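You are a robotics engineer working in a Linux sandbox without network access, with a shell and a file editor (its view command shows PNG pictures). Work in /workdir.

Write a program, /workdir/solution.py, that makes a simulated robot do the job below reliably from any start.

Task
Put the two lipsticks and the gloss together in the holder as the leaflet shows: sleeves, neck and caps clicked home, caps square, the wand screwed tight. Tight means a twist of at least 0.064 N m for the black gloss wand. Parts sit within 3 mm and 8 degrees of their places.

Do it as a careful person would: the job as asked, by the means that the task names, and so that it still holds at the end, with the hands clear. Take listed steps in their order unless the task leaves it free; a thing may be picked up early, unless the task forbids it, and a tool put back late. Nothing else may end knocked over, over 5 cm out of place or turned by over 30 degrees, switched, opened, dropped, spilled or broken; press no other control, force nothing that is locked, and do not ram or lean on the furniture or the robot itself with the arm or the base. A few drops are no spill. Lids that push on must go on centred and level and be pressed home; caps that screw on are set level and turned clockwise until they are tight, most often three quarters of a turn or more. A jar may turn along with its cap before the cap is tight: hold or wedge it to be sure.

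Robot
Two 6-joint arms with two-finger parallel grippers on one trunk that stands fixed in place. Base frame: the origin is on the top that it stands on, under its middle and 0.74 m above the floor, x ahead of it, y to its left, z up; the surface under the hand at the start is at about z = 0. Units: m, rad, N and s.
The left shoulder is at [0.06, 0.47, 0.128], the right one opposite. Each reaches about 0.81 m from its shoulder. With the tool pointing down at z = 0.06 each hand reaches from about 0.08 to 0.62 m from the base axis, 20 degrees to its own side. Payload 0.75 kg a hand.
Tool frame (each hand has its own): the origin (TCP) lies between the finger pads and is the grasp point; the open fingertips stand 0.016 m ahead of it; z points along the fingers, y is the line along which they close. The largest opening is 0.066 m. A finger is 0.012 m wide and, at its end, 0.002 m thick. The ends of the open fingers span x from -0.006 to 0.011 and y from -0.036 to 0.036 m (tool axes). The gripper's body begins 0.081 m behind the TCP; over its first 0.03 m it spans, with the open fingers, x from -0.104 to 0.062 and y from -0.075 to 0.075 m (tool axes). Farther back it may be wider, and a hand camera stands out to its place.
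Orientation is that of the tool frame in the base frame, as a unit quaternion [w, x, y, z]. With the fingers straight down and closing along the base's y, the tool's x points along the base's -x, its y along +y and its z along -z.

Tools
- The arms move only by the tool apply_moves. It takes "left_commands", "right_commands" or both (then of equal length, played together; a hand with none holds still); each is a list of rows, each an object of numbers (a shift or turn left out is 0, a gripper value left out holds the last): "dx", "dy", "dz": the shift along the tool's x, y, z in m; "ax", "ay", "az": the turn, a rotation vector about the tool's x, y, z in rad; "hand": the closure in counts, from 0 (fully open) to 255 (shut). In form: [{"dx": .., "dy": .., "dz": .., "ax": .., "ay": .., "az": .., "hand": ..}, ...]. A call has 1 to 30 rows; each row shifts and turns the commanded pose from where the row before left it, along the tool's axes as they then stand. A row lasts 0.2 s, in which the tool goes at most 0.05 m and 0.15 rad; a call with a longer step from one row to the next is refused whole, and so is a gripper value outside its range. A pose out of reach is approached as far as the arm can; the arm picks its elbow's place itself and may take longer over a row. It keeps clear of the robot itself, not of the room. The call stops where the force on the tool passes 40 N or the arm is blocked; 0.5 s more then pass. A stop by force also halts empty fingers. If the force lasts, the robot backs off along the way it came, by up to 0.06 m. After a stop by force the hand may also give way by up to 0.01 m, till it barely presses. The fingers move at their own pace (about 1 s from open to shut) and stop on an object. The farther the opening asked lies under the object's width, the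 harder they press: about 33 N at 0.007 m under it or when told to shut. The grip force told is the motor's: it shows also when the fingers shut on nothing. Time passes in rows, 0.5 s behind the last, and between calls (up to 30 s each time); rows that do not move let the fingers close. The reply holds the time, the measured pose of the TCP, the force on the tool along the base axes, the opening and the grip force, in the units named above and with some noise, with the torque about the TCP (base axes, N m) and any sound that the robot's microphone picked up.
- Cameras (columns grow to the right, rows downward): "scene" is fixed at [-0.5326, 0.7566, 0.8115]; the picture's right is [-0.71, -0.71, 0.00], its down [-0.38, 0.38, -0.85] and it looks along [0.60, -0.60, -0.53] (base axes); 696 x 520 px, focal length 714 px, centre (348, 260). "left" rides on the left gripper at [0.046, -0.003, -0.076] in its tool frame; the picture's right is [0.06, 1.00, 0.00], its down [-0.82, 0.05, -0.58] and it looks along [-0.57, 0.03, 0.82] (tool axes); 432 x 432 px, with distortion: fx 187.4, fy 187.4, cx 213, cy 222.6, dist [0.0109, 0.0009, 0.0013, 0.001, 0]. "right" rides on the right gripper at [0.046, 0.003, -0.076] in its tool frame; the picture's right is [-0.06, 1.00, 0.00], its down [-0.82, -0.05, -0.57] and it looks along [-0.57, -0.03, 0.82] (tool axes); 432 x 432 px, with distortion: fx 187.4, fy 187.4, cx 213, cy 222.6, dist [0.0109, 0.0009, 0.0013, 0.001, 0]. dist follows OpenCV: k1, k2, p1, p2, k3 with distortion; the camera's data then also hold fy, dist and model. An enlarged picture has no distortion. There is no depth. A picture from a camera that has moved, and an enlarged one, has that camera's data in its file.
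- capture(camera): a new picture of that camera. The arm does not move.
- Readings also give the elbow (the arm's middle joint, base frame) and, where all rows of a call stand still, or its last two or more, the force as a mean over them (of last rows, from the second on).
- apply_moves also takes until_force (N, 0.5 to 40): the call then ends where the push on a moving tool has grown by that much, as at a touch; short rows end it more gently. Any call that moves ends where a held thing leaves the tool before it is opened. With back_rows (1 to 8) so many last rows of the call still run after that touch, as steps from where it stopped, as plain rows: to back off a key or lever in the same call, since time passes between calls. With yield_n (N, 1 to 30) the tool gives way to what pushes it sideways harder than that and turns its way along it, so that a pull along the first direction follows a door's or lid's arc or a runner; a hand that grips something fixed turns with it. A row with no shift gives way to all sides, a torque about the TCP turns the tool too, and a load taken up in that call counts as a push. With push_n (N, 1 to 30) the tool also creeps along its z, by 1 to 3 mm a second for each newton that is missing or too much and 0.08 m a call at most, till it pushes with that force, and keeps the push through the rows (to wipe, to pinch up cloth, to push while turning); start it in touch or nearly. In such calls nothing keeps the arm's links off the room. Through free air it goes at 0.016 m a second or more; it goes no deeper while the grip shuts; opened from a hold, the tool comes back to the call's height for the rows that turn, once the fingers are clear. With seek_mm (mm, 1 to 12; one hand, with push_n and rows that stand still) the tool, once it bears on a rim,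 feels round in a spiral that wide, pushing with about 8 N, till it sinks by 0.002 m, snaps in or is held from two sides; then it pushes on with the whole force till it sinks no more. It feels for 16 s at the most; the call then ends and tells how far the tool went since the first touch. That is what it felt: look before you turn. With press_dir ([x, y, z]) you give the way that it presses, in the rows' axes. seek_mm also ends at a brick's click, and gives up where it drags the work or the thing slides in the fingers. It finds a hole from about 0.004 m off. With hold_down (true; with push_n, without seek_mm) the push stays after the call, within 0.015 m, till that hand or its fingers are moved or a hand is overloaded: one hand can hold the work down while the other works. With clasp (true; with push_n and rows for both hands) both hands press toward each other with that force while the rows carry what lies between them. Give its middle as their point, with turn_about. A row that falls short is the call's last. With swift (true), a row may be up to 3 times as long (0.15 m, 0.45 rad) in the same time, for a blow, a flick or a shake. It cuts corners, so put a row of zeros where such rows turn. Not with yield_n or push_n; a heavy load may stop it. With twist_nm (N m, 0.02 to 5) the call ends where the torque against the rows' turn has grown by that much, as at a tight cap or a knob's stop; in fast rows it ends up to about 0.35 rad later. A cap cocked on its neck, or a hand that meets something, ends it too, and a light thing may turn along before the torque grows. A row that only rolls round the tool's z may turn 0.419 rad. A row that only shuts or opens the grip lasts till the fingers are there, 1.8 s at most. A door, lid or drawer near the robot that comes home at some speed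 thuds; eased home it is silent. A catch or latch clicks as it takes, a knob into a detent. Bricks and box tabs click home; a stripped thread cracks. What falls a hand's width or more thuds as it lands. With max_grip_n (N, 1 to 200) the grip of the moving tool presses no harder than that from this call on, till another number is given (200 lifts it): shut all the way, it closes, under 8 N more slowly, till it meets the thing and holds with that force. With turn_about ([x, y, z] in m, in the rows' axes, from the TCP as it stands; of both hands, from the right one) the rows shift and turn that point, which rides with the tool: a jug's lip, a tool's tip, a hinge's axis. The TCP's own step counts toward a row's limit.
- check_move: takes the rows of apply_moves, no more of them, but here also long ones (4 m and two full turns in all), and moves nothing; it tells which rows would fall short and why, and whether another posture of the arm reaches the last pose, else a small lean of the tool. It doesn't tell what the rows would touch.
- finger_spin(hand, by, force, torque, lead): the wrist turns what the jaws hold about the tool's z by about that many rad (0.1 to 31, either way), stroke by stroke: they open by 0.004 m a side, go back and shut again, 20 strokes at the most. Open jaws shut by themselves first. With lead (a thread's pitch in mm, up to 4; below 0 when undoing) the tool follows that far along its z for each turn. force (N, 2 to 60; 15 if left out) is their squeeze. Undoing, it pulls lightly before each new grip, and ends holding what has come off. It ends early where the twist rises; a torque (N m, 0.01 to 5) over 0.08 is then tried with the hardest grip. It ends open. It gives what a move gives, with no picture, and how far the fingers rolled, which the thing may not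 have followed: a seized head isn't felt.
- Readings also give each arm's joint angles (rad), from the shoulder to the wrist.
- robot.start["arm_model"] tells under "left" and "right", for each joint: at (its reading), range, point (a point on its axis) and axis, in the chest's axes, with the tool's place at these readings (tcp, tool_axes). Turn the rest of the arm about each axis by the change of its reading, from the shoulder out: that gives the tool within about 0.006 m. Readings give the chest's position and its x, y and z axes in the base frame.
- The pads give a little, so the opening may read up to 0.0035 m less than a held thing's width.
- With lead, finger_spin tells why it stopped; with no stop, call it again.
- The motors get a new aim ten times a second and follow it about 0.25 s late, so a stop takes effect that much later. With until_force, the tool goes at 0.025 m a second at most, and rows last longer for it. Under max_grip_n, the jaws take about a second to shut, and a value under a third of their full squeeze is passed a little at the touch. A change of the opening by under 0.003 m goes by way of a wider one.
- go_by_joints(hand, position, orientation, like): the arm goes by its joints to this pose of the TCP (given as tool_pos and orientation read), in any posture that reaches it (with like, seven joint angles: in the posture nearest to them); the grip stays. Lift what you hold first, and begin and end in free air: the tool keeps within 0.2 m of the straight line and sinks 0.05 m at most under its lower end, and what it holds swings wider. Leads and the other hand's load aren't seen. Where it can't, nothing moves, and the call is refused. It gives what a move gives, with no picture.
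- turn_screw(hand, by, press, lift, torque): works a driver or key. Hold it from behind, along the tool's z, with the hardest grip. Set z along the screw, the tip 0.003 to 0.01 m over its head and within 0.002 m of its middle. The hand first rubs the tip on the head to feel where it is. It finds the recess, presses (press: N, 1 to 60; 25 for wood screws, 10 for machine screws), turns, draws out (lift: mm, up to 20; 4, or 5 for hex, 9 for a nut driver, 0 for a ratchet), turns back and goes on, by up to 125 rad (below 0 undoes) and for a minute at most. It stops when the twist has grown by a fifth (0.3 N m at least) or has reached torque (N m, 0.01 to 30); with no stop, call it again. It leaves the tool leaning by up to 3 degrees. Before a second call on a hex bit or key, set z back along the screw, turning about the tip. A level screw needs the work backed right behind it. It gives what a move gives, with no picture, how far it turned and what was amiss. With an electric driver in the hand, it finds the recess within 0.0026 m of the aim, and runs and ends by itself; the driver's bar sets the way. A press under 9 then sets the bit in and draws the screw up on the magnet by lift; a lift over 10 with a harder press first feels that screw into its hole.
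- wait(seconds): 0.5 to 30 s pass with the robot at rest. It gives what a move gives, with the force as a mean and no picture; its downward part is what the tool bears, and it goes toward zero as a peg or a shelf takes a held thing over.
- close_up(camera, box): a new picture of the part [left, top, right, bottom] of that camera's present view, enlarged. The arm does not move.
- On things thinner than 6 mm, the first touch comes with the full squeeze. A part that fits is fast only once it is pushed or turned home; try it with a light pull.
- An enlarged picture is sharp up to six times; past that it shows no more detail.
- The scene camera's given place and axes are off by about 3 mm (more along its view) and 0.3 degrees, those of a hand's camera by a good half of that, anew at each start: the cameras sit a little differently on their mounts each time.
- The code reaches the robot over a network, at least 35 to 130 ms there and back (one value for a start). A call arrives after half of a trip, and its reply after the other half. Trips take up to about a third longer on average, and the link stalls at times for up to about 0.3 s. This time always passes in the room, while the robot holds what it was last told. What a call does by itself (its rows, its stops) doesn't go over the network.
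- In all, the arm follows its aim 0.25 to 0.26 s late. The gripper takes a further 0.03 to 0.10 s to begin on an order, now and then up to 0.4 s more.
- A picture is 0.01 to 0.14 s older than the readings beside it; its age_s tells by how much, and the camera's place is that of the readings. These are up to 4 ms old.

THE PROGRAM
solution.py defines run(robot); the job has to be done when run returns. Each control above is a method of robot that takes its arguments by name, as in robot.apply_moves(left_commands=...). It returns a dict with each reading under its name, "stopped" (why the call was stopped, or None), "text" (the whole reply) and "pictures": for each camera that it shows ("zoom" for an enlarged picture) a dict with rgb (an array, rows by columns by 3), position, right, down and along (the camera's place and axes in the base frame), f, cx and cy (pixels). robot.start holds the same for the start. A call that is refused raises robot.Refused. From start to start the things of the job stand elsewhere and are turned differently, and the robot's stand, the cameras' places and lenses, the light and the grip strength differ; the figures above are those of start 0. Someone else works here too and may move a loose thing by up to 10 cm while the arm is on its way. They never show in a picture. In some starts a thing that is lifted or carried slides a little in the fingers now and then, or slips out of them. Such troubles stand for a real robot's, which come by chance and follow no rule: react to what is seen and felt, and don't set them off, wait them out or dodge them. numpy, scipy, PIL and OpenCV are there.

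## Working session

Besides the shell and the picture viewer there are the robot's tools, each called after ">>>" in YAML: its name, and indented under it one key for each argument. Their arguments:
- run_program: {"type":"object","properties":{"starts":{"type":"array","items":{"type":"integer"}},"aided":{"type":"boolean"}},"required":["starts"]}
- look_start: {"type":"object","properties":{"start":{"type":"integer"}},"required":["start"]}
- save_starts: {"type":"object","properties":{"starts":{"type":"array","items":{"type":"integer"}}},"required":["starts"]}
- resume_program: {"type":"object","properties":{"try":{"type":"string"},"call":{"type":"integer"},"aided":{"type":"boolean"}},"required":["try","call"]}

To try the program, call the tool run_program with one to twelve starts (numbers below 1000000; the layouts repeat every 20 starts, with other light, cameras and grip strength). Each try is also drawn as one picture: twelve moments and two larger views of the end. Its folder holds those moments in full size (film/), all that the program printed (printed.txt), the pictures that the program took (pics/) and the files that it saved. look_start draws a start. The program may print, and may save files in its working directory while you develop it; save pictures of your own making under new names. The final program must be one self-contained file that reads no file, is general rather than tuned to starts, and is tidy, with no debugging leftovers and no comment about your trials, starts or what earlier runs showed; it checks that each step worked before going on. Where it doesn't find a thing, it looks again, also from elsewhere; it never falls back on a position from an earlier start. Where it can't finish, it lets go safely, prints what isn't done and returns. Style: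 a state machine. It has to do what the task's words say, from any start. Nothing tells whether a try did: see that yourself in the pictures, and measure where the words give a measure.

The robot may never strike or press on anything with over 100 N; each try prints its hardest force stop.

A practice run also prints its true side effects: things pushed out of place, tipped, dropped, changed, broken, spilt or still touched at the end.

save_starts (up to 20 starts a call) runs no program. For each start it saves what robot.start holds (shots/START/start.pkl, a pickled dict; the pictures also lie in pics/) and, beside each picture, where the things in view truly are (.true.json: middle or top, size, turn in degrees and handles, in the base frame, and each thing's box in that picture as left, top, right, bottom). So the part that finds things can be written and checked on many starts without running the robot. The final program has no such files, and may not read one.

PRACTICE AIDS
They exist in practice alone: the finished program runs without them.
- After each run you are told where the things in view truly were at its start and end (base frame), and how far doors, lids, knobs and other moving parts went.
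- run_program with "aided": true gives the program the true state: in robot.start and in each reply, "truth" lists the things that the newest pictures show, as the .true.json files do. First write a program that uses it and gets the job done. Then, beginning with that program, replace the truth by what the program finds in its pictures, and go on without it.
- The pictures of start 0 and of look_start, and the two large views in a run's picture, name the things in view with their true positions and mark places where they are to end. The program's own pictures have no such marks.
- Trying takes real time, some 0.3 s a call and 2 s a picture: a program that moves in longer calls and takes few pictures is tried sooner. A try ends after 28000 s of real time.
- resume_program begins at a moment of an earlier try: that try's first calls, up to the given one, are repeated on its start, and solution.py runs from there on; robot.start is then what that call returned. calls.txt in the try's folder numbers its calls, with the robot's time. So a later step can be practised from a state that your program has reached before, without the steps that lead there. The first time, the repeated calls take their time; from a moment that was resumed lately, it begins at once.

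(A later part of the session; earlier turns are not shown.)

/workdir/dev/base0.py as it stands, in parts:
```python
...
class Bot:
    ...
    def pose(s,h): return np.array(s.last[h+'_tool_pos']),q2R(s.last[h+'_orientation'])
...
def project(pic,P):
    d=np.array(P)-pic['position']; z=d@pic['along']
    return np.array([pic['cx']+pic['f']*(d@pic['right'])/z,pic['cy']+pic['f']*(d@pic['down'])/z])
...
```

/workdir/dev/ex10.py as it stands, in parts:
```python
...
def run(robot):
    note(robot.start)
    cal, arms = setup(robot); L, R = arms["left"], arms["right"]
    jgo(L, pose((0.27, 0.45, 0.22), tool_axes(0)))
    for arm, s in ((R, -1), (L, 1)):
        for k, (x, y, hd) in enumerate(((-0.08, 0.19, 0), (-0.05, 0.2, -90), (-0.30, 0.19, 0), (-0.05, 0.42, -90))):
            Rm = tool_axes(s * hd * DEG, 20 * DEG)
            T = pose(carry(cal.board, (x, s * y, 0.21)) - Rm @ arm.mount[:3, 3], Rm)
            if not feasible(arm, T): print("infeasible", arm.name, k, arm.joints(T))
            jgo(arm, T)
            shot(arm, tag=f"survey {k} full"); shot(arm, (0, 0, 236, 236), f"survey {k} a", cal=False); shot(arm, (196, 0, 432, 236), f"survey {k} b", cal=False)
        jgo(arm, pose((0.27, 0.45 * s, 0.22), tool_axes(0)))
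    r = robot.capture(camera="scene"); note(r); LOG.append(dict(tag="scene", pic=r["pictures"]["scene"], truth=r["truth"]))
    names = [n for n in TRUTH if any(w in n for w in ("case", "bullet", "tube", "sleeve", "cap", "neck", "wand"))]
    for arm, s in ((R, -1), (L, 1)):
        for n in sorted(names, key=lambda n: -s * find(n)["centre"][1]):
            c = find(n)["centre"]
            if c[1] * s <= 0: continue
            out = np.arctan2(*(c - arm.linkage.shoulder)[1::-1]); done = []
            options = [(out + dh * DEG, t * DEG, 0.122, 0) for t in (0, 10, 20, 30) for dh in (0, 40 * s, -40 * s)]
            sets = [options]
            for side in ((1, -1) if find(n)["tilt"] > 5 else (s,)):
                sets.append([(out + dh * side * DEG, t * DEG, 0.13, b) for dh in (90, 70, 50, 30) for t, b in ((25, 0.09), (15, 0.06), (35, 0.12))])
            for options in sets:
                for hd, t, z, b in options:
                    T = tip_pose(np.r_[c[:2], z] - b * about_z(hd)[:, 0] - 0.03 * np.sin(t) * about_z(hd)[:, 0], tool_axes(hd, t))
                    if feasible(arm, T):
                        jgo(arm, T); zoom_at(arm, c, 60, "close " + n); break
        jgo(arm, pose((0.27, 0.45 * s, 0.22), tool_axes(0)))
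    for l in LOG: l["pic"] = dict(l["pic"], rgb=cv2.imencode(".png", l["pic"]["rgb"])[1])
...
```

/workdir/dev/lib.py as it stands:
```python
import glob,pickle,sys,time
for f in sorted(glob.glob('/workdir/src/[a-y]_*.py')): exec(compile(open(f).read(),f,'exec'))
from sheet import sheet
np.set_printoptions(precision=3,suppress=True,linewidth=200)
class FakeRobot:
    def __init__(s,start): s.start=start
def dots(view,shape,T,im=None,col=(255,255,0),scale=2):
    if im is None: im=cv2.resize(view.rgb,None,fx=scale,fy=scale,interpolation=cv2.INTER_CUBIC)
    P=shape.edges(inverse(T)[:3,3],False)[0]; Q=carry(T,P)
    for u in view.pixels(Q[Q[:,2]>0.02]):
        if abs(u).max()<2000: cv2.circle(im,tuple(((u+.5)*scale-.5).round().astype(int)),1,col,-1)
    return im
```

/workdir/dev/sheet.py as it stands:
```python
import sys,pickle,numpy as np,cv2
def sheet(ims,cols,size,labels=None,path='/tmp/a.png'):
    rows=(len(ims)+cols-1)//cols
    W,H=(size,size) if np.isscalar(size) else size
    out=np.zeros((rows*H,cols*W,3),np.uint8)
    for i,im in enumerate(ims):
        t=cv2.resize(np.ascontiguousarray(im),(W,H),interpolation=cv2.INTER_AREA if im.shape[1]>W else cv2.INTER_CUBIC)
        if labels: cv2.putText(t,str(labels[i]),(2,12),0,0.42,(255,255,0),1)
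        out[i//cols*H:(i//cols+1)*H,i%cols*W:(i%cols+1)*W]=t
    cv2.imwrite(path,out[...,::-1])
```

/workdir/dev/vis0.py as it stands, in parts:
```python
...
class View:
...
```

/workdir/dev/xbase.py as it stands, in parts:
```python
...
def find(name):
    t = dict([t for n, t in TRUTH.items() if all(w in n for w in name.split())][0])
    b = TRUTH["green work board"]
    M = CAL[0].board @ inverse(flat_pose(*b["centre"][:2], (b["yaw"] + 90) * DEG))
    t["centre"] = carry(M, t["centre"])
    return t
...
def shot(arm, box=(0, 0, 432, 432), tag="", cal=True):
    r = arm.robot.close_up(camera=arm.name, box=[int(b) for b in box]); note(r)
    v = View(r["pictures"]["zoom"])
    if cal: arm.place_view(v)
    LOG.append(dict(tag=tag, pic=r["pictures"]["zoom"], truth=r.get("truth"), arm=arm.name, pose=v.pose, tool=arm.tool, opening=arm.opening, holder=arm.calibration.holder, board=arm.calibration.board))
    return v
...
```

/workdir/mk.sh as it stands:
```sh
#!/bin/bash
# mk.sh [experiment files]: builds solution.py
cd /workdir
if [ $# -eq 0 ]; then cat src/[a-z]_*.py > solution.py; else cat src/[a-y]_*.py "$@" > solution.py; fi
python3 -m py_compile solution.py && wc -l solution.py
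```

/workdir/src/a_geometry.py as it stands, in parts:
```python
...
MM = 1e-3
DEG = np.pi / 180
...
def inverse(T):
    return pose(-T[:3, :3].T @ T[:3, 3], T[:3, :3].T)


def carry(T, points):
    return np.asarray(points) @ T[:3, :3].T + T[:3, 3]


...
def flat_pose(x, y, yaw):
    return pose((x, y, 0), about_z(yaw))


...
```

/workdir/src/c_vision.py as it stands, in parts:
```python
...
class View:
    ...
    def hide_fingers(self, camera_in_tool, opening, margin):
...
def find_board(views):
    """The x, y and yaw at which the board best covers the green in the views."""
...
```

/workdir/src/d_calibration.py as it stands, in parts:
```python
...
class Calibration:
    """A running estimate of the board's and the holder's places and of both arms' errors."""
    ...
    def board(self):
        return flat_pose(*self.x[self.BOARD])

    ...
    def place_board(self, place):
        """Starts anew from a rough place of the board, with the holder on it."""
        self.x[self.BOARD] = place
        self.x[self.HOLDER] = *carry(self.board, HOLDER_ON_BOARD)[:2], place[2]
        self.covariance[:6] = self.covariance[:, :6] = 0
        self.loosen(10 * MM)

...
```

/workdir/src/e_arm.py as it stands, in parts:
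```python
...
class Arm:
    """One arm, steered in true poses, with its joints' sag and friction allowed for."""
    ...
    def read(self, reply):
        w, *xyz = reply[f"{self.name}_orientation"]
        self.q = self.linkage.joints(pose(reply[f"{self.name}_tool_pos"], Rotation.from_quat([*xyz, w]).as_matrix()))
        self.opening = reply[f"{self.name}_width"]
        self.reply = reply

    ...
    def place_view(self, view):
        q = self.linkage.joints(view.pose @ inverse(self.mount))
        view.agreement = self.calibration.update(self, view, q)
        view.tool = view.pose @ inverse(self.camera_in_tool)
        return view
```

View /tmp/a.png

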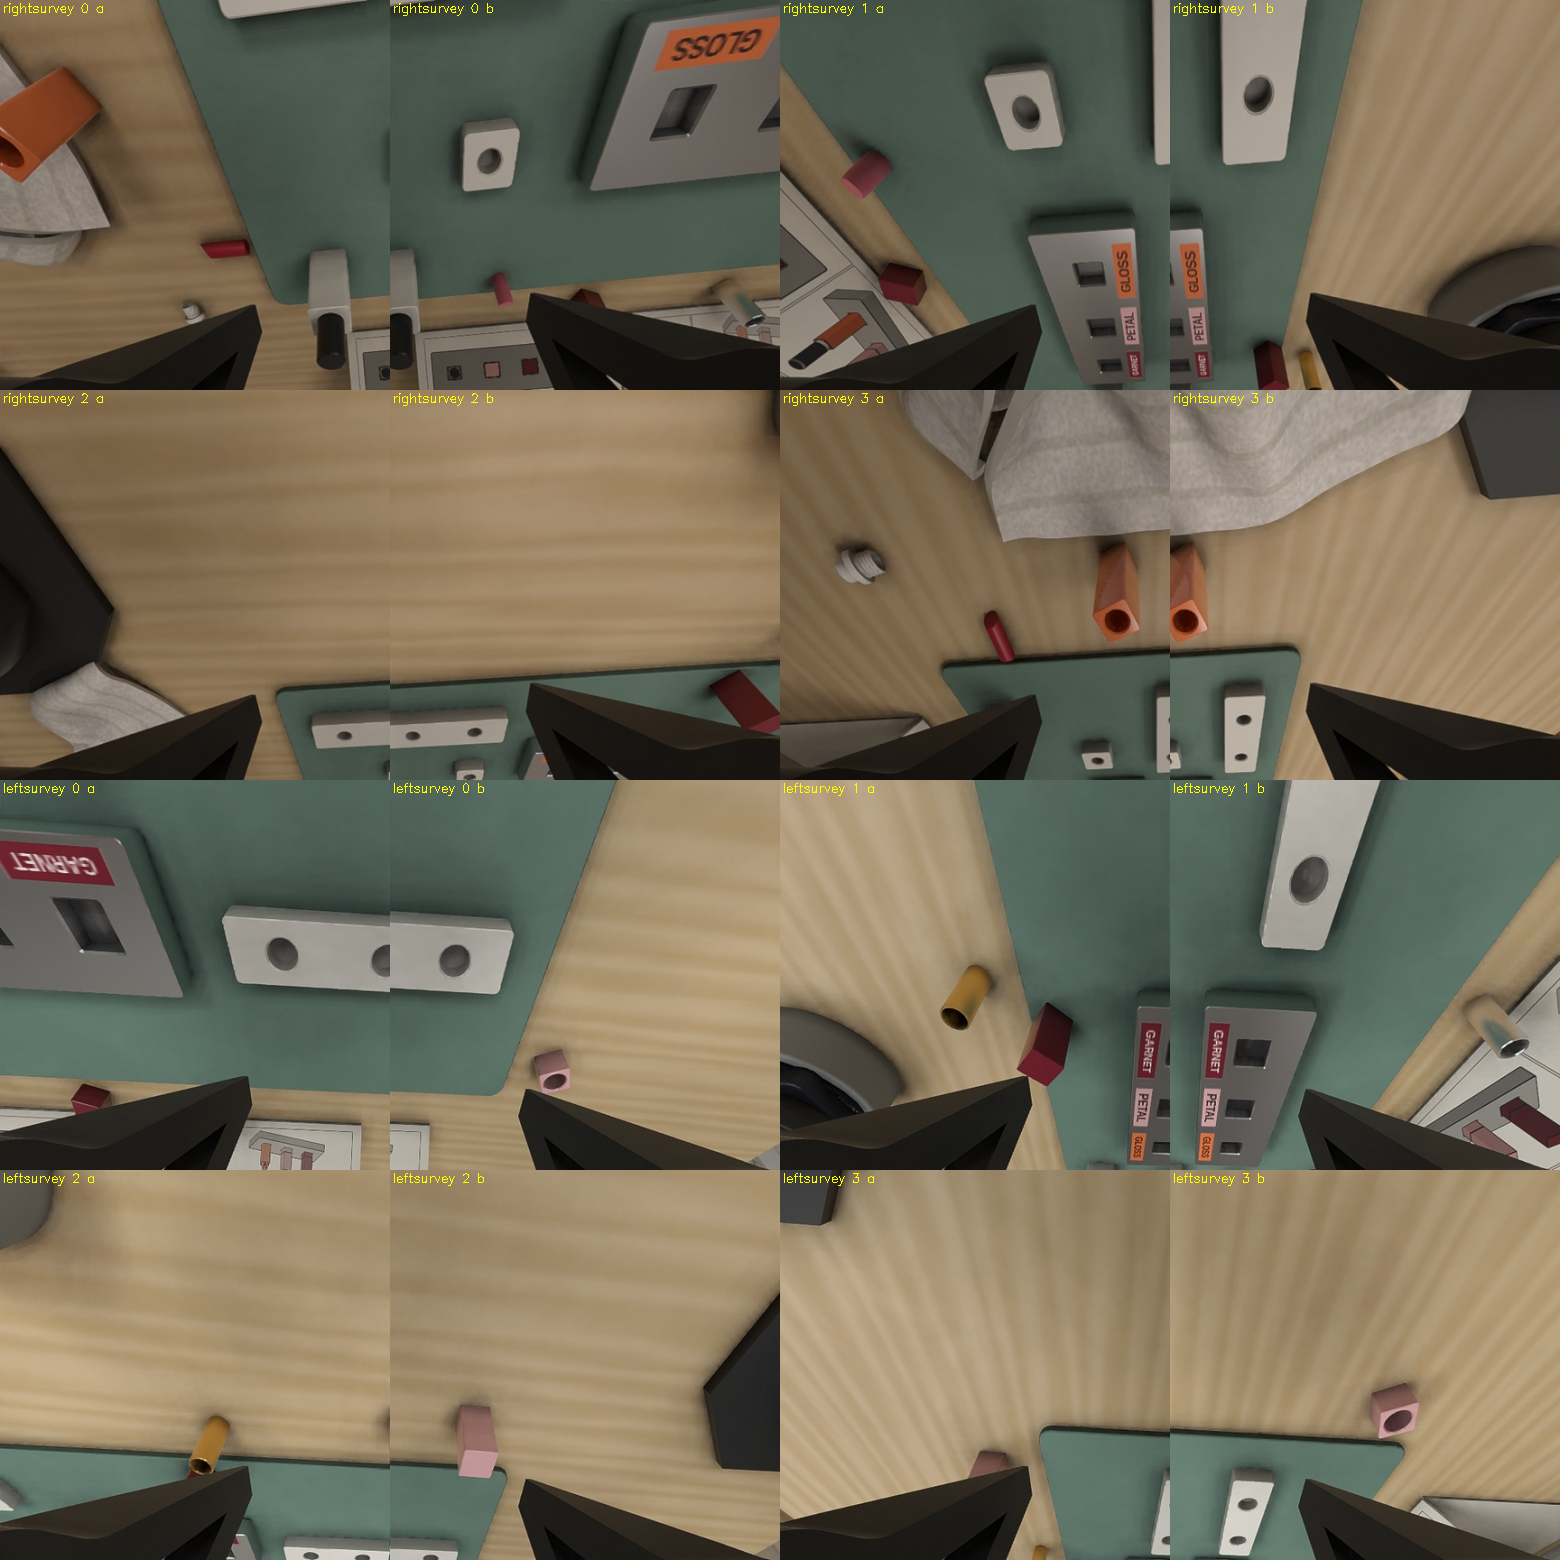

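View /tmp/b.png

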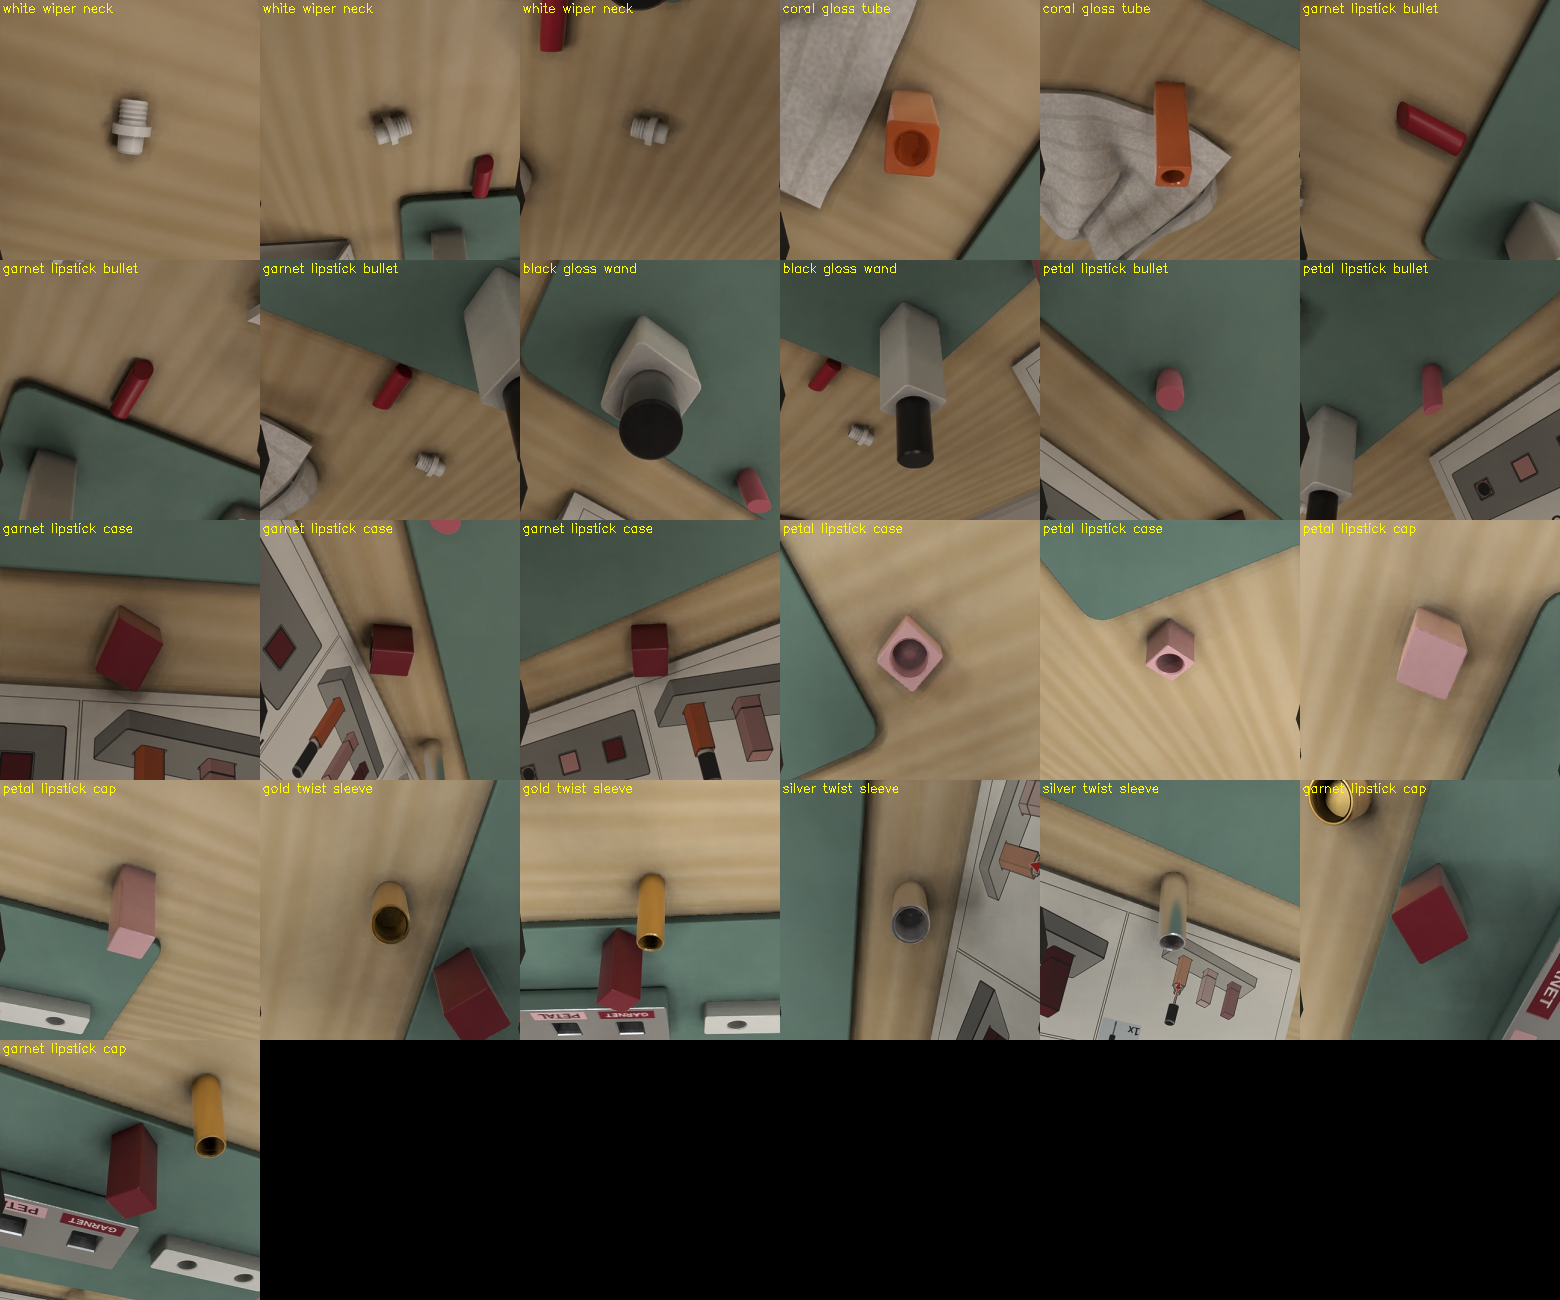

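```bash
cd /workdir; python3 - <<'E'
s=open('dev/ex10.py').read()
s=s.replace("((-0.08, 0.19, 0), (-0.05, 0.2, -90), (-0.30, 0.19, 0), (-0.05, 0.42, -90))","((-0.14, 0.17, 0), (0.0, 0.17, 0), (-0.05, 0.18, -90), (-0.05, 0.37, -90), (-0.30, 0.19, 0))")
s=s.replace("20 * DEG)\n            T = pose(carry(cal.board, (x, s * y, 0.21))","10 * DEG)\n            T = pose(carry(cal.board, (x, s * y, 0.30))")
s=s.replace('shot(arm, tag=f"survey {k} full"); shot(arm, (0, 0, 236, 236), f"survey {k} a", cal=False); shot(arm, (196, 0, 432, 236), f"survey {k} b", cal=False)',
 'if k in (0, 2): shot(arm, tag=f"survey {k} full")\n            shot(arm, (0, 0, 228, 228), f"survey {k} a", cal=False); shot(arm, (204, 0, 432, 228), f"survey {k} b", cal=False)')
s=s.replace('for side in ((1, -1) if find(n)["tilt"] > 5 else (s,)):','for side in ((1, -1) if find(n)["tilt"] > 5 else (s,) if "silver" in n else ()):')
open('dev/ex10.py','w').write(s)
E
./mk.sh dev/xbase.py dev/ex10.py
```

```text
769 solution.py
```

>>> run_program:
  starts: [200,201,203,204,205,206,207,212,214,215]
  aided: true

```text
start 200: the program ran to its end; ended at 106 s after 70 calls; force stops 0; side effects: none; picture: runs/019_start200/film.png
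truly, at the start (base frame, m): garnet lipstick case middle [0.395, 0.019, 0.02], turned -33.0 degrees; garnet lipstick bullet middle [0.441, -0.069, 0.006], turned 90.0 degrees; petal lipstick case middle [0.112, 0.07, 0.012], turned 87.0 degrees; petal lipstick bullet middle [0.191, 0.038, 0.026], turned -68.0 degrees; coral gloss tube middle [0.396, -0.298, 0.033], turned -126.0 degrees; gold twist sleeve middle [0.268, 0.229, 0.032], turned 100.0 degrees; garnet lipstick cap middle [0.322, 0.275, 0.026], turned 13.0 degrees; silver twist sleeve middle [0.125, 0.006, 0.024], turned 162.0 degrees; petal lipstick cap middle [0.158, 0.239, 0.026], turned 1.0 degrees; white wiper neck middle [0.218, -0.058, 0.019], turned -131.0 degrees; black gloss wand middle [0.38, -0.225, 0.06], turned 90.0 degrees; steel lipstick holder middle [0.29, -0.01, 0.019], turned -90.0 degrees; green work board middle [0.3, -0.01, 0.035], turned -90.0 degrees; lip set leaflet middle [0.559, 0.019, 0.133], turned -90.0 degrees; white wash cloth middle [0.255, -0.442, 0.019]
truly, at the end (base frame, m): garnet lipstick case middle [0.395, 0.019, 0.02], turned -33.0 degrees; garnet lipstick bullet middle [0.441, -0.069, 0.006], turned 90.0 degrees; petal lipstick case middle [0.112, 0.07, 0.012], turned 87.0 degrees; petal lipstick bullet middle [0.191, 0.038, 0.026], turned -68.0 degrees; coral gloss tube middle [0.396, -0.298, 0.033], turned -126.0 degrees; gold twist sleeve middle [0.268, 0.229, 0.032], turned 100.0 degrees; garnet lipstick cap middle [0.322, 0.275, 0.026], turned 13.0 degrees; silver twist sleeve middle [0.125, 0.006, 0.024], turned 162.0 degrees; petal lipstick cap middle [0.158, 0.239, 0.026], turned 1.0 degrees; white wiper neck middle [0.218, -0.058, 0.019],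 turned -131.0 degrees; black gloss wand middle [0.38, -0.225, 0.06], turned 90.0 degrees; white wash cloth middle [0.255, -0.442, 0.019]; lilac tray middle [0.39, -0.705, 0.018], turned -90.0 degrees; white tray middle [0.075, -0.662, 0.018], turned -90.0 degrees

start 201: the program ran to its end; ended at 139 s after 76 calls; force stops 0; side effects: none; picture: runs/019_start201/film.png
truly, at the start (base frame, m): garnet lipstick case middle [0.384, -0.122, 0.02], turned 41.0 degrees; garnet lipstick bullet middle [0.398, 0.02, 0.026], turned 17.0 degrees; petal lipstick case middle [0.367, -0.074, 0.02], turned 85.0 degrees; petal lipstick bullet middle [0.131, -0.061, 0.018], turned 179.0 degrees; coral gloss tube middle [0.131, -0.28, 0.01], turned 12.0 degrees; gold twist sleeve middle [0.242, 0.225, 0.024], turned -130.0 degrees; garnet lipstick cap middle [0.439, 0.064, 0.026], turned 46.0 degrees; silver twist sleeve middle [0.145, -0.123, 0.008], turned -90.0 degrees; petal lipstick cap middle [0.221, 0.018, 0.034], turned -160.0 degrees; white wiper neck middle [0.321, -0.368, 0.011], turned 6.0 degrees; black gloss wand middle [0.38, -0.275, 0.06], turned 90.0 degrees; steel lipstick holder middle [0.29, -0.06, 0.019], turned -90.0 degrees; green work board middle [0.3, -0.06, 0.035], turned -90.0 degrees; lip set leaflet middle [0.565, -0.06, 0.133], turned -90.0 degrees; white wash cloth middle [0.255, -0.492, 0.019]
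truly, at the end (base frame, m): garnet lipstick case middle [0.384, -0.122, 0.02], turned 41.0 degrees; garnet lipstick bullet middle [0.398, 0.02, 0.026], turned 17.0 degrees; petal lipstick case middle [0.367, -0.074, 0.02], turned 85.0 degrees; petal lipstick bullet middle [0.131, -0.061, 0.018], turned 179.0 degrees; coral gloss tube middle [0.131, -0.28, 0.01], turned 12.0 degrees; gold twist sleeve middle [0.242, 0.225, 0.024], turned -130.0 degrees; garnet lipstick cap middle [0.439, 0.064, 0.026], turned 46.0 degrees; silver twist sleeve middle [0.145, -0.123, 0.008], turned -90.0 degrees; petal lipstick cap middle [0.221, 0.018, 0.034], turned -160.0 degrees; white wiper neck middle [0.321, -0.368, 0.011], turned 6.0 degrees; black gloss wand middle [0.38, -0.275, 0.06], turned 90.0 degrees; white wash cloth middle [0.255, -0.492, 0.019]; white tray middle [0.075, -0.712, 0.018], turned -90.0 degrees; lilac tray middle [0.39, -0.755, 0.018], turned -90.0 degrees; green work board middle [0.3, -0.06, 0.035], turned -90.0 degrees; steel lipstick holder middle [0.29, -0.06, 0.019], turned -90.0 degrees
infeasible left 4 [ 1.67 -0.06  1.64 -0.16  1.6   1.68]

start 203: the program ran to its end; ended at 152 s after 82 calls; force stops 0; side effects: none; picture: runs/019_start203/film.png
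truly, at the start (base frame, m): garnet lipstick case middle [0.167, 0.066, 0.016], turned 151.0 degrees; garnet lipstick bullet middle [0.397, -0.188, 0.026], turned -90.0 degrees; petal lipstick case middle [0.394, -0.012, 0.02], turned 147.0 degrees; petal lipstick bullet middle [0.15, 0.153, 0.006], turned 90.0 degrees; coral gloss tube middle [0.375, -0.316, 0.01], turned -179.0 degrees; gold twist sleeve middle [0.34, 0.214, 0.032], turned 8.0 degrees; garnet lipstick cap middle [0.243, 0.219, 0.034], turned -154.0 degrees; silver twist sleeve middle [0.443, -0.068, 0.024], turned 40.0 degrees; petal lipstick cap middle [0.13, 0.24, 0.026], turned 42.0 degrees; white wiper neck middle [0.206, 0.131, 0.019], turned 92.0 degrees; black gloss wand middle [0.38, -0.225, 0.06], turned 90.0 degrees; steel lipstick holder middle [0.29, -0.01, 0.019], turned -90.0 degrees; green work board middle [0.3, -0.01, 0.035], turned -90.0 degrees; lip set leaflet middle [0.565, -0.01, 0.133], turned -90.0 degrees; white wash cloth middle [0.255, -0.442, 0.019]
truly, at the end (base frame, m): garnet lipstick case middle [0.167, 0.066, 0.016], turned 151.0 degrees; garnet lipstick bullet middle [0.397, -0.188, 0.026], turned -90.0 degrees; petal lipstick case middle [0.394, -0.012, 0.02], turned 147.0 degrees; petal lipstick bullet middle [0.15, 0.153, 0.006], turned 90.0 degrees; coral gloss tube middle [0.375, -0.316, 0.01], turned -179.0 degrees; gold twist sleeve middle [0.34, 0.214, 0.032], turned 8.0 degrees; garnet lipstick cap middle [0.243, 0.219, 0.034], turned -154.0 degrees; silver twist sleeve middle [0.443, -0.068, 0.024], turned 40.0 degrees; white wiper neck middle [0.206, 0.131, 0.019], turned 92.0 degrees; black gloss wand middle [0.38, -0.225, 0.06], turned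 90.0 degrees; white wash cloth middle [0.255, -0.442, 0.019]; white tray middle [0.075, -0.662, 0.018], turned -90.0 degrees; lilac tray middle [0.39, -0.705, 0.018], turned -90.0 degrees

start 204: the program ran to its end; ended at 119 s after 71 calls; force stops 0; side effects: none; picture: runs/019_start204/film.png
truly, at the start (base frame, m): garnet lipstick case middle [0.188, -0.183, 0.02], turned -128.0 degrees; garnet lipstick bullet middle [0.322, -0.354, 0.018], turned -170.0 degrees; petal lipstick case middle [0.396, 0.236, 0.011], turned -9.0 degrees; petal lipstick bullet middle [0.371, -0.065, 0.026], turned -130.0 degrees; coral gloss tube middle [0.438, -0.043, 0.033], turned 136.0 degrees; gold twist sleeve middle [0.366, 0.027, 0.032], turned 17.0 degrees; garnet lipstick cap middle [0.036, 0.105, 0.026], turned 106.0 degrees; silver twist sleeve middle [0.148, 0.098, 0.024], turned 22.0 degrees; petal lipstick cap middle [0.356, -0.018, 0.034], turned 156.0 degrees; white wiper neck middle [0.146, 0.025, 0.011], turned -112.0 degrees; black gloss wand middle [0.38, -0.275, 0.06], turned 90.0 degrees; steel lipstick holder middle [0.29, -0.06, 0.019], turned -90.0 degrees; green work board middle [0.3, -0.06, 0.035], turned -90.0 degrees; lip set leaflet middle [0.566, -0.064, 0.133], turned -90.0 degrees; white wash cloth middle [0.255, -0.492, 0.019]
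truly, at the end (base frame, m): garnet lipstick case middle [0.188, -0.183, 0.02], turned -128.0 degrees; garnet lipstick bullet middle [0.322, -0.354, 0.018], turned -170.0 degrees; petal lipstick case middle [0.396, 0.236, 0.011], turned -9.0 degrees; petal lipstick bullet middle [0.371, -0.065, 0.026], turned -130.0 degrees; coral gloss tube middle [0.438, -0.043, 0.033], turned 136.0 degrees; gold twist sleeve middle [0.366, 0.027, 0.032], turned 17.0 degrees; garnet lipstick cap middle [0.036, 0.105, 0.026], turned 106.0 degrees; silver twist sleeve middle [0.148, 0.098, 0.024], turned 22.0 degrees; petal lipstick cap middle [0.356, -0.018, 0.034], turned 156.0 degrees; white wiper neck middle [0.146, 0.025, 0.011], turned -112.0 degrees; white wash cloth middle [0.255, -0.492, 0.019]; white tray middle [0.075, -0.712, 0.018], turned -90.0 degrees; lilac tray middle [0.39, -0.755, 0.018], turned -90.0 degrees; green work board middle [0.3, -0.06, 0.035], turned -90.0 degrees; steel lipstick holder middle [0.29, -0.06, 0.019], turned -90.0 degrees

start 205: the program ran to its end; ended at 127 s after 71 calls; force stops 0; side effects: none; picture: runs/019_start205/film.png
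truly, at the start (base frame, m): garnet lipstick case middle [0.16, 0.273, 0.012], turned 120.0 degrees; garnet lipstick bullet middle [0.345, -0.025, 0.026], turned -169.0 degrees; petal lipstick case middle [0.48, 0.248, 0.012], turned -12.0 degrees; petal lipstick bullet middle [0.27, -0.218, 0.026], turned -44.0 degrees; coral gloss tube middle [0.414, 0.102, 0.041], turned -47.0 degrees; gold twist sleeve middle [0.139, -0.034, 0.024], turned -171.0 degrees; garnet lipstick cap middle [0.261, 0.299, 0.011], turned 15.0 degrees; silver twist sleeve middle [0.188, 0.103, 0.032], turned -110.0 degrees; petal lipstick cap middle [0.21, 0.034, 0.034], turned -90.0 degrees; white wiper neck middle [0.441, -0.11, 0.011], turned -128.0 degrees; black gloss wand middle [0.38, -0.225, 0.06], turned 90.0 degrees; steel lipstick holder middle [0.29, -0.01, 0.019], turned -90.0 degrees; green work board middle [0.3, -0.01, 0.035], turned -90.0 degrees; lip set leaflet middle [0.565, -0.01, 0.133], turned -90.0 degrees
truly, at the end (base frame, m): garnet lipstick bullet middle [0.345, -0.025, 0.026], turned -169.0 degrees; petal lipstick case middle [0.48, 0.248, 0.012], turned -12.0 degrees; petal lipstick bullet middle [0.27, -0.218, 0.026], turned -44.0 degrees; coral gloss tube middle [0.414, 0.102, 0.041], turned -47.0 degrees; gold twist sleeve middle [0.139, -0.034, 0.024], turned -171.0 degrees; garnet lipstick cap middle [0.261, 0.299, 0.011], turned 15.0 degrees; silver twist sleeve middle [0.188, 0.103, 0.032], turned -110.0 degrees; petal lipstick cap middle [0.21, 0.034, 0.034], turned -90.0 degrees; white wiper neck middle [0.441, -0.11, 0.011], turned -128.0 degrees; black gloss wand middle [0.38, -0.225, 0.06], turned 90.0 degrees; white wash cloth middle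 [0.255, -0.442, 0.019]; lilac tray middle [0.39, -0.705, 0.018], turned -90.0 degrees; white tray middle [0.075, -0.662, 0.018], turned -90.0 degrees

start 206: the program ran to its end; ended at 113 s after 71 calls; force stops 0; side effects: none; picture: runs/019_start206/film.png
truly, at the start (base frame, m): garnet lipstick case middle [0.136, 0.241, 0.012], turned 149.0 degrees; garnet lipstick bullet middle [0.221, -0.073, 0.026], turned 5.0 degrees; petal lipstick case middle [0.257, 0.251, 0.02], turned 151.0 degrees; petal lipstick bullet middle [0.201, -0.217, 0.026], turned 14.0 degrees; coral gloss tube middle [0.389, -0.135, 0.041], turned -56.0 degrees; gold twist sleeve middle [0.151, 0.153, 0.024], turned -82.0 degrees; garnet lipstick cap middle [0.381, -0.095, 0.034], turned -62.0 degrees; silver twist sleeve middle [0.194, 0.038, 0.032], turned 160.0 degrees; petal lipstick cap middle [0.109, 0.191, 0.026], turned 15.0 degrees; white wiper neck middle [0.455, -0.216, 0.008], turned 59.0 degrees; black gloss wand middle [0.38, -0.225, 0.06], turned 90.0 degrees; steel lipstick holder middle [0.29, -0.01, 0.019], turned -90.0 degrees; green work board middle [0.3, -0.01, 0.035], turned -90.0 degrees; lip set leaflet middle [0.536, 0.007, 0.133], turned -89.0 degrees; white wash cloth middle [0.255, -0.442, 0.019]
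truly, at the end (base frame, m): garnet lipstick case middle [0.136, 0.241, 0.012], turned 149.0 degrees; garnet lipstick bullet middle [0.221, -0.073, 0.026], turned 5.0 degrees; petal lipstick case middle [0.257, 0.251, 0.02], turned 151.0 degrees; petal lipstick bullet middle [0.201, -0.217, 0.026], turned 14.0 degrees; coral gloss tube middle [0.389, -0.135, 0.041], turned -56.0 degrees; gold twist sleeve middle [0.151, 0.153, 0.024], turned -82.0 degrees; garnet lipstick cap middle [0.381, -0.095, 0.034], turned -62.0 degrees; silver twist sleeve middle [0.194, 0.038, 0.032], turned 160.0 degrees; petal lipstick cap middle [0.109, 0.191, 0.026], turned 15.0 degrees; white wiper neck middle [0.455, -0.216, 0.008], turned 59.0 degrees; black gloss wand middle [0.38, -0.225, 0.06], turned 90.0 degrees; white wash cloth middle [0.255, -0.442, 0.019]; lilac tray middle [0.39, -0.705, 0.018], turned -90.0 degrees; white tray middle [0.075, -0.662, 0.018], turned -90.0 degrees

start 207: the program ran to its end; ended at 143 s after 76 calls; force stops 0; side effects: none; picture: runs/019_start207/film.png
truly, at the start (base frame, m): garnet lipstick case middle [0.058, 0.113, 0.012], turned 101.0 degrees; garnet lipstick bullet middle [0.413, -0.034, 0.026], turned 68.0 degrees; petal lipstick case middle [0.208, 0.284, 0.011], turned -30.0 degrees; petal lipstick bullet middle [0.336, -0.129, 0.026], turned 134.0 degrees; coral gloss tube middle [0.376, -0.057, 0.041], turned -11.0 degrees; gold twist sleeve middle [0.122, 0.081, 0.024], turned -146.0 degrees; garnet lipstick cap middle [0.134, -0.06, 0.011], turned 91.0 degrees; silver twist sleeve middle [0.223, -0.112, 0.032], turned 9.0 degrees; petal lipstick cap middle [0.188, 0.179, 0.034], turned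 160.0 degrees; white wiper neck middle [0.404, 0.014, 0.019], turned 113.0 degrees; black gloss wand middle [0.38, -0.225, 0.06], turned 90.0 degrees; steel lipstick holder middle [0.29, -0.01, 0.019], turned -90.0 degrees; green work board middle [0.3, -0.01, 0.035], turned -90.0 degrees; lip set leaflet middle [0.543, -0.011, 0.133], turned -87.0 degrees; white wash cloth middle [0.255, -0.442, 0.019]
truly, at the end (base frame, m): garnet lipstick case middle [0.058, 0.113, 0.012], turned 101.0 degrees; garnet lipstick bullet middle [0.413, -0.034, 0.026], turned 68.0 degrees; petal lipstick case middle [0.208, 0.284, 0.011], turned -30.0 degrees; petal lipstick bullet middle [0.336, -0.129, 0.026], turned 134.0 degrees; coral gloss tube middle [0.376, -0.057, 0.041], turned -11.0 degrees; gold twist sleeve middle [0.122, 0.081, 0.024], turned -146.0 degrees; garnet lipstick cap middle [0.134, -0.06, 0.011], turned 91.0 degrees; silver twist sleeve middle [0.223, -0.112, 0.032], turned 9.0 degrees; petal lipstick cap middle [0.188, 0.179, 0.034], turned 160.0 degrees; white wiper neck middle [0.404, 0.014, 0.019], turned 113.0 degrees; black gloss wand middle [0.38, -0.225, 0.06], turned 90.0 degrees; white wash cloth middle [0.255, -0.442, 0.019]; lilac tray middle [0.39, -0.705, 0.018], turned -90.0 degrees; white tray middle [0.075, -0.662, 0.018], turned -90.0 degrees

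start 212: the program ran to its end; ended at 129 s after 74 calls; force stops 0; side effects: none; picture: runs/019_start212/film.png
truly, at the start (base frame, m): garnet lipstick case middle [0.161, -0.11, 0.011], turned -66.0 degrees; garnet lipstick bullet middle [0.362, -0.08, 0.026], turned -10.0 degrees; petal lipstick case middle [0.374, -0.008, 0.02], turned -29.0 degrees; petal lipstick bullet middle [0.187, 0.07, 0.026], turned -175.0 degrees; coral gloss tube middle [0.152, -0.223, 0.033], turned -18.0 degrees; gold twist sleeve middle [0.281, 0.272, 0.024], turned -74.0 degrees; garnet lipstick cap middle [0.207, 0.033, 0.034], turned -151.0 degrees; silver twist sleeve middle [0.152, -0.06, 0.008], turned 90.0 degrees; petal lipstick cap middle [0.406, 0.158, 0.034], turned -127.0 degrees; white wiper neck middle [0.126, -0.12, 0.011], turned -114.0 degrees; black gloss wand middle [0.38, -0.225, 0.06], turned 90.0 degrees; steel lipstick holder middle [0.29, -0.01, 0.019], turned -90.0 degrees; green work board middle [0.3, -0.01, 0.035], turned -90.0 degrees; lip set leaflet middle [0.543, -0.046, 0.133], turned -93.0 degrees; white wash cloth middle [0.255, -0.442, 0.019]
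truly, at the end (base frame, m): garnet lipstick case middle [0.161, -0.11, 0.011], turned -66.0 degrees; garnet lipstick bullet middle [0.362, -0.08, 0.026], turned -10.0 degrees; petal lipstick case middle [0.374, -0.008, 0.02], turned -29.0 degrees; petal lipstick bullet middle [0.187, 0.07, 0.026], turned -175.0 degrees; coral gloss tube middle [0.152, -0.223, 0.033], turned -18.0 degrees; gold twist sleeve middle [0.281, 0.272, 0.024], turned -74.0 degrees; garnet lipstick cap middle [0.207, 0.033, 0.034], turned -151.0 degrees; silver twist sleeve middle [0.152, -0.06, 0.008], turned 90.0 degrees; petal lipstick cap middle [0.406, 0.158, 0.034], turned -127.0 degrees; white wiper neck middle [0.126, -0.12, 0.011], turned -114.0 degrees; black gloss wand middle [0.38, -0.225, 0.06], turned 90.0 degrees; white wash cloth middle [0.255, -0.442, 0.019]; lilac tray middle [0.39, -0.705, 0.018], turned -90.0 degrees; white tray middle [0.075, -0.662, 0.018], turned -90.0 degrees

start 214: the program ran to its end; ended at 132 s after 76 calls; force stops 0; side effects: none; picture: runs/019_start214/film.png
truly, at the start (base frame, m): garnet lipstick case middle [0.275, 0.0, 0.02], turned 57.0 degrees; garnet lipstick bullet middle [0.311, -0.32, 0.018], turned -53.0 degrees; petal lipstick case middle [0.425, 0.116, 0.02], turned 124.0 degrees; petal lipstick bullet middle [0.429, -0.002, 0.026], turned -38.0 degrees; coral gloss tube middle [0.183, -0.258, 0.01], turned -75.0 degrees; gold twist sleeve middle [0.383, 0.215, 0.032], turned 49.0 degrees; garnet lipstick cap middle [0.202, -0.005, 0.026], turned -35.0 degrees; silver twist sleeve middle [0.248, -0.061, 0.032], turned -63.0 degrees; petal lipstick cap middle [0.494, 0.116, 0.017], turned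 90.0 degrees; white wiper neck middle [0.125, -0.27, 0.011], turned -19.0 degrees; black gloss wand middle [0.43, -0.225, 0.06], turned 90.0 degrees; steel lipstick holder middle [0.34, -0.01, 0.019], turned -90.0 degrees; green work board middle [0.35, -0.01, 0.035], turned -90.0 degrees; white wash cloth middle [0.305, -0.442, 0.019]; lip set leaflet middle [0.615, 0.03, 0.133], turned -89.0 degrees
truly, at the end (base frame, m): garnet lipstick case middle [0.275, 0.0, 0.02], turned 57.0 degrees; garnet lipstick bullet middle [0.311, -0.32, 0.018], turned -53.0 degrees; petal lipstick case middle [0.425, 0.116, 0.02], turned 124.0 degrees; petal lipstick bullet middle [0.429, -0.002, 0.026], turned -38.0 degrees; coral gloss tube middle [0.183, -0.258, 0.01], turned -75.0 degrees; gold twist sleeve middle [0.383, 0.215, 0.032], turned 49.0 degrees; garnet lipstick cap middle [0.202, -0.005, 0.026], turned -35.0 degrees; silver twist sleeve middle [0.248, -0.061, 0.032], turned -63.0 degrees; petal lipstick cap middle [0.494, 0.116, 0.017], turned 90.0 degrees; white wiper neck middle [0.125, -0.27, 0.011], turned -19.0 degrees; black gloss wand middle [0.43, -0.225, 0.06], turned 90.0 degrees; white wash cloth middle [0.305, -0.442, 0.019]; white tray middle [0.125, -0.662, 0.018], turned -90.0 degrees; lilac tray middle [0.44, -0.705, 0.018], turned -90.0 degrees

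start 215: the program ran to its end; ended at 151 s after 80 calls; force stops 0; side effects: none; picture: runs/019_start215/film.png
truly, at the start (base frame, m): garnet lipstick case middle [0.447, -0.055, 0.011], turned 66.0 degrees; garnet lipstick bullet middle [0.358, -0.303, 0.006], turned 180.0 degrees; petal lipstick case middle [0.384, 0.292, 0.012], turned -156.0 degrees; petal lipstick bullet middle [0.403, -0.142, 0.026], turned 96.0 degrees; coral gloss tube middle [0.264, -0.345, 0.033], turned 113.0 degrees; gold twist sleeve middle [0.15, 0.079, 0.024], turned -138.0 degrees; garnet lipstick cap middle [0.196, 0.054, 0.034], turned -129.0 degrees; silver twist sleeve middle [0.445, 0.076, 0.024], turned -78.0 degrees; petal lipstick cap middle [0.136, 0.219, 0.026], turned -92.0 degrees; white wiper neck middle [0.42, -0.357, 0.008], turned 129.0 degrees; black gloss wand middle [0.38, -0.225, 0.06], turned 90.0 degrees; steel lipstick holder middle [0.29, -0.01, 0.019], turned -90.0 degrees; green work board middle [0.3, -0.01, 0.035], turned -90.0 degrees; lip set leaflet middle [0.565, -0.01, 0.133], turned -90.0 degrees; white wash cloth middle [0.255, -0.442, 0.019]
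truly, at the end (base frame, m): garnet lipstick case middle [0.447, -0.055, 0.011], turned 66.0 degrees; garnet lipstick bullet middle [0.358, -0.303, 0.006], turned 180.0 degrees; petal lipstick case middle [0.384, 0.292, 0.012], turned -156.0 degrees; petal lipstick bullet middle [0.403, -0.142, 0.026], turned 96.0 degrees; coral gloss tube middle [0.264, -0.345, 0.033], turned 113.0 degrees; gold twist sleeve middle [0.15, 0.079, 0.024], turned -138.0 degrees; garnet lipstick cap middle [0.196, 0.054, 0.034], turned -129.0 degrees; silver twist sleeve middle [0.445, 0.076, 0.024], turned -78.0 degrees; petal lipstick cap middle [0.136, 0.219, 0.026], turned -92.0 degrees; white wiper neck middle [0.42, -0.357, 0.008], turned 129.0 degrees; black gloss wand middle [0.38, -0.225, 0.06], turned 90.0 degrees; white wash cloth middle [0.255, -0.442, 0.019]; lilac tray middle [0.39, -0.705, 0.018], turned -90.0 degrees; white tray middle [0.075, -0.662, 0.018], turned -90.0 degrees
```

```bash
cd /workdir/dev; cat > data.py <<'E'
from lib import *
def load(path, verbose=False):
    """replays the calibration; returns cal, arms, survey views, close views, truth (calibrated frame)"""
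    D=pickle.load(open(path,'rb')); st=D['start']
    cal=Calibration(); arms={h:Arm(FakeRobot(st),h,cal) for h in('left','right')}
    views=[View(st['pictures'][c]) for c in('left','right','scene')]
    for a,v in zip(arms.values(),views): v.hide_fingers(a.mount,a.opening,3*MM)
    cal.place_board(find_board(views))
    for a,v in zip(arms.values(),views): a.place_view(v)
    survey,close=[],[]
    for l in D['log']:
        if l['tag']=='scene': continue
        v=View(dict(l['pic'],rgb=cv2.imdecode(l['pic']['rgb'],1))); v.tag=l['tag']; a=arms[l['arm']]; a.opening=l['opening']; v.arm=l['arm']
        a.place_view(v); v.board=cal.board
        (survey if 'survey' in v.tag else close).append(v)
        if verbose: print(l['arm'],v.tag,np.array(v.agreement),cal.x[:3]*1000)
    for v in survey+close: v.pose=cal.board@inverse(v.board)@v.pose
    T={k:dict(t) for k,t in D['truth'].items()}
    b=T['green work board']; M=cal.board@inverse(flat_pose(*b['centre'][:2],(b['yaw']+90)*DEG))
    for t in T.values(): t['centre']=carry(M,t['centre'])
    return cal,arms,survey,close,T
def crop(v,p,half,size=160):
    u=v.project(np.array(p)); d=np.linalg.norm(v.pose[:3,3]-p); r=half*v.focal/carry(inverse(v.pose),p)[2]
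    A=np.array([[2*r/size,0,u[0]-r],[0,2*r/size,u[1]-r]])
    return cv2.warpAffine(v.rgb,A,(size,size),flags=cv2.INTER_CUBIC|cv2.WARP_INVERSE_MAP)
PATHS=sorted(glob.glob('/workdir/runs/0[12]*_start2[0-9][0-9]/data.pkl'))
E
python3 - <<'E'
from data import *
t=time.time(); cal,arms,S,C,T=load(PATHS[1],True); print(time.time()-t)
S=[v for v in S if 'full' not in v.tag]
sheet([np.where(v.hidden[...,None]>0,v.rgb//2+np.uint8([0,0,60]),v.rgb) for v in S],5,312,[v.arm+v.tag for v in S])
E
```

```text
right survey 0 full [0.984 0.879 0.94 ] [296.245 -61.857   1.288]
right survey 0 a [0.972 0.    1.   ] [296.275 -61.829   1.24 ]
right survey 0 b [1.    0.957 0.783] [296.276 -61.803   1.375]
right survey 1 a [0.919 0.    1.   ] [296.417 -61.778   2.063]
right survey 1 b [1.    0.968 0.957] [296.397 -61.692   1.622]
right survey 2 full [1.    0.861 0.9  ] [296.706 -61.345   0.964]
right survey 2 a [1.    0.993 0.857] [296.753 -61.408   1.097]
right survey 2 b [1.    0.974 1.   ] [296.843 -61.421   1.033]
right survey 3 a [0.84  0.85  0.762] [296.224 -61.952   1.655]
right survey 3 b [0.96 0.35 1.  ] [296.172 -62.02    1.908]
right survey 4 a [0.847 0.    1.   ] [296.46  -61.676   1.024]
right survey 4 b [0.611 0.9   1.   ] [296.495 -61.621   0.853]
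left survey 0 full [0.993 0.866 1.   ] [297.52  -62.114  -1.629]
left survey 0 a [0.989 0.919 1.   ] [297.55  -62.155  -1.719]
left survey 0 b [1. 0. 1.] [297.522 -62.141  -1.651]
left survey 1 a [1.    0.806 0.96 ] [298.098 -62.328  -3.04 ]
left survey 1 b [1. 0. 1.] [298.211 -62.345  -3.306]
left survey 2 full [0.979 0.9   0.9  ] [298.251 -62.273  -3.389]
left survey 2 a [1.    0.885 1.   ] [298.172 -62.207  -3.199]
left survey 2 b [0.984 0.864 0.727] [298.193 -62.192  -3.246]
left survey 3 a [0.811 0.45  1.   ] [298.458 -62.078  -3.841]
left survey 3 b [0.833 0.8   1.   ] [298.537 -61.998  -4.008]
left survey 4 a [0.467 0.903 1.   ] [298.735 -61.997  -4.469]
left survey 4 b [0.714 0.    1.   ] [298.787 -61.947  -4.578]
right close white wiper neck [0.45 0.   0.  ] [298.751 -61.999  -4.638]
right close coral gloss tube [0.05 0.   0.15] [298.767 -61.986  -4.61 ]
right close coral gloss tube [0.889 0.    0.   ] [298.849 -62.088  -4.438]
right close coral gloss tube [0.825 0.    0.   ] [298.796 -62.122  -4.533]
right close black gloss wand [0.8 0.  0. ] [298.869 -61.98   -4.41 ]
right close silver twist sleeve [0.15 0.   0.  ] [298.845 -62.132  -4.431]
right close silver twist sleeve [0.7  0.   0.15] [298.819 -62.283  -4.448]
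right close silver twist sleeve [0.525 0.613 0.   ] [298.77  -62.367  -4.524]
right close garnet lipstick case [0.6 0.2 0. ] [298.805 -62.367  -4.452]
right close petal lipstick case [0.4 0.7 0. ] [298.839 -62.415  -4.382]
right close petal lipstick bullet [0.1 0.  0. ] [298.837 -62.431  -4.381]
left close gold twist sleeve [0.6  0.   0.35] [298.869 -62.464  -4.466]
left close garnet lipstick cap [0.4 0.  0. ] [298.889 -62.489  -4.518]
left close garnet lipstick bullet [0.7 0.  0. ] [298.864 -62.48   -4.457]
left close petal lipstick cap [0.65  0.915 0.05 ] [298.775 -62.41   -4.268]
5.982288122177124
```

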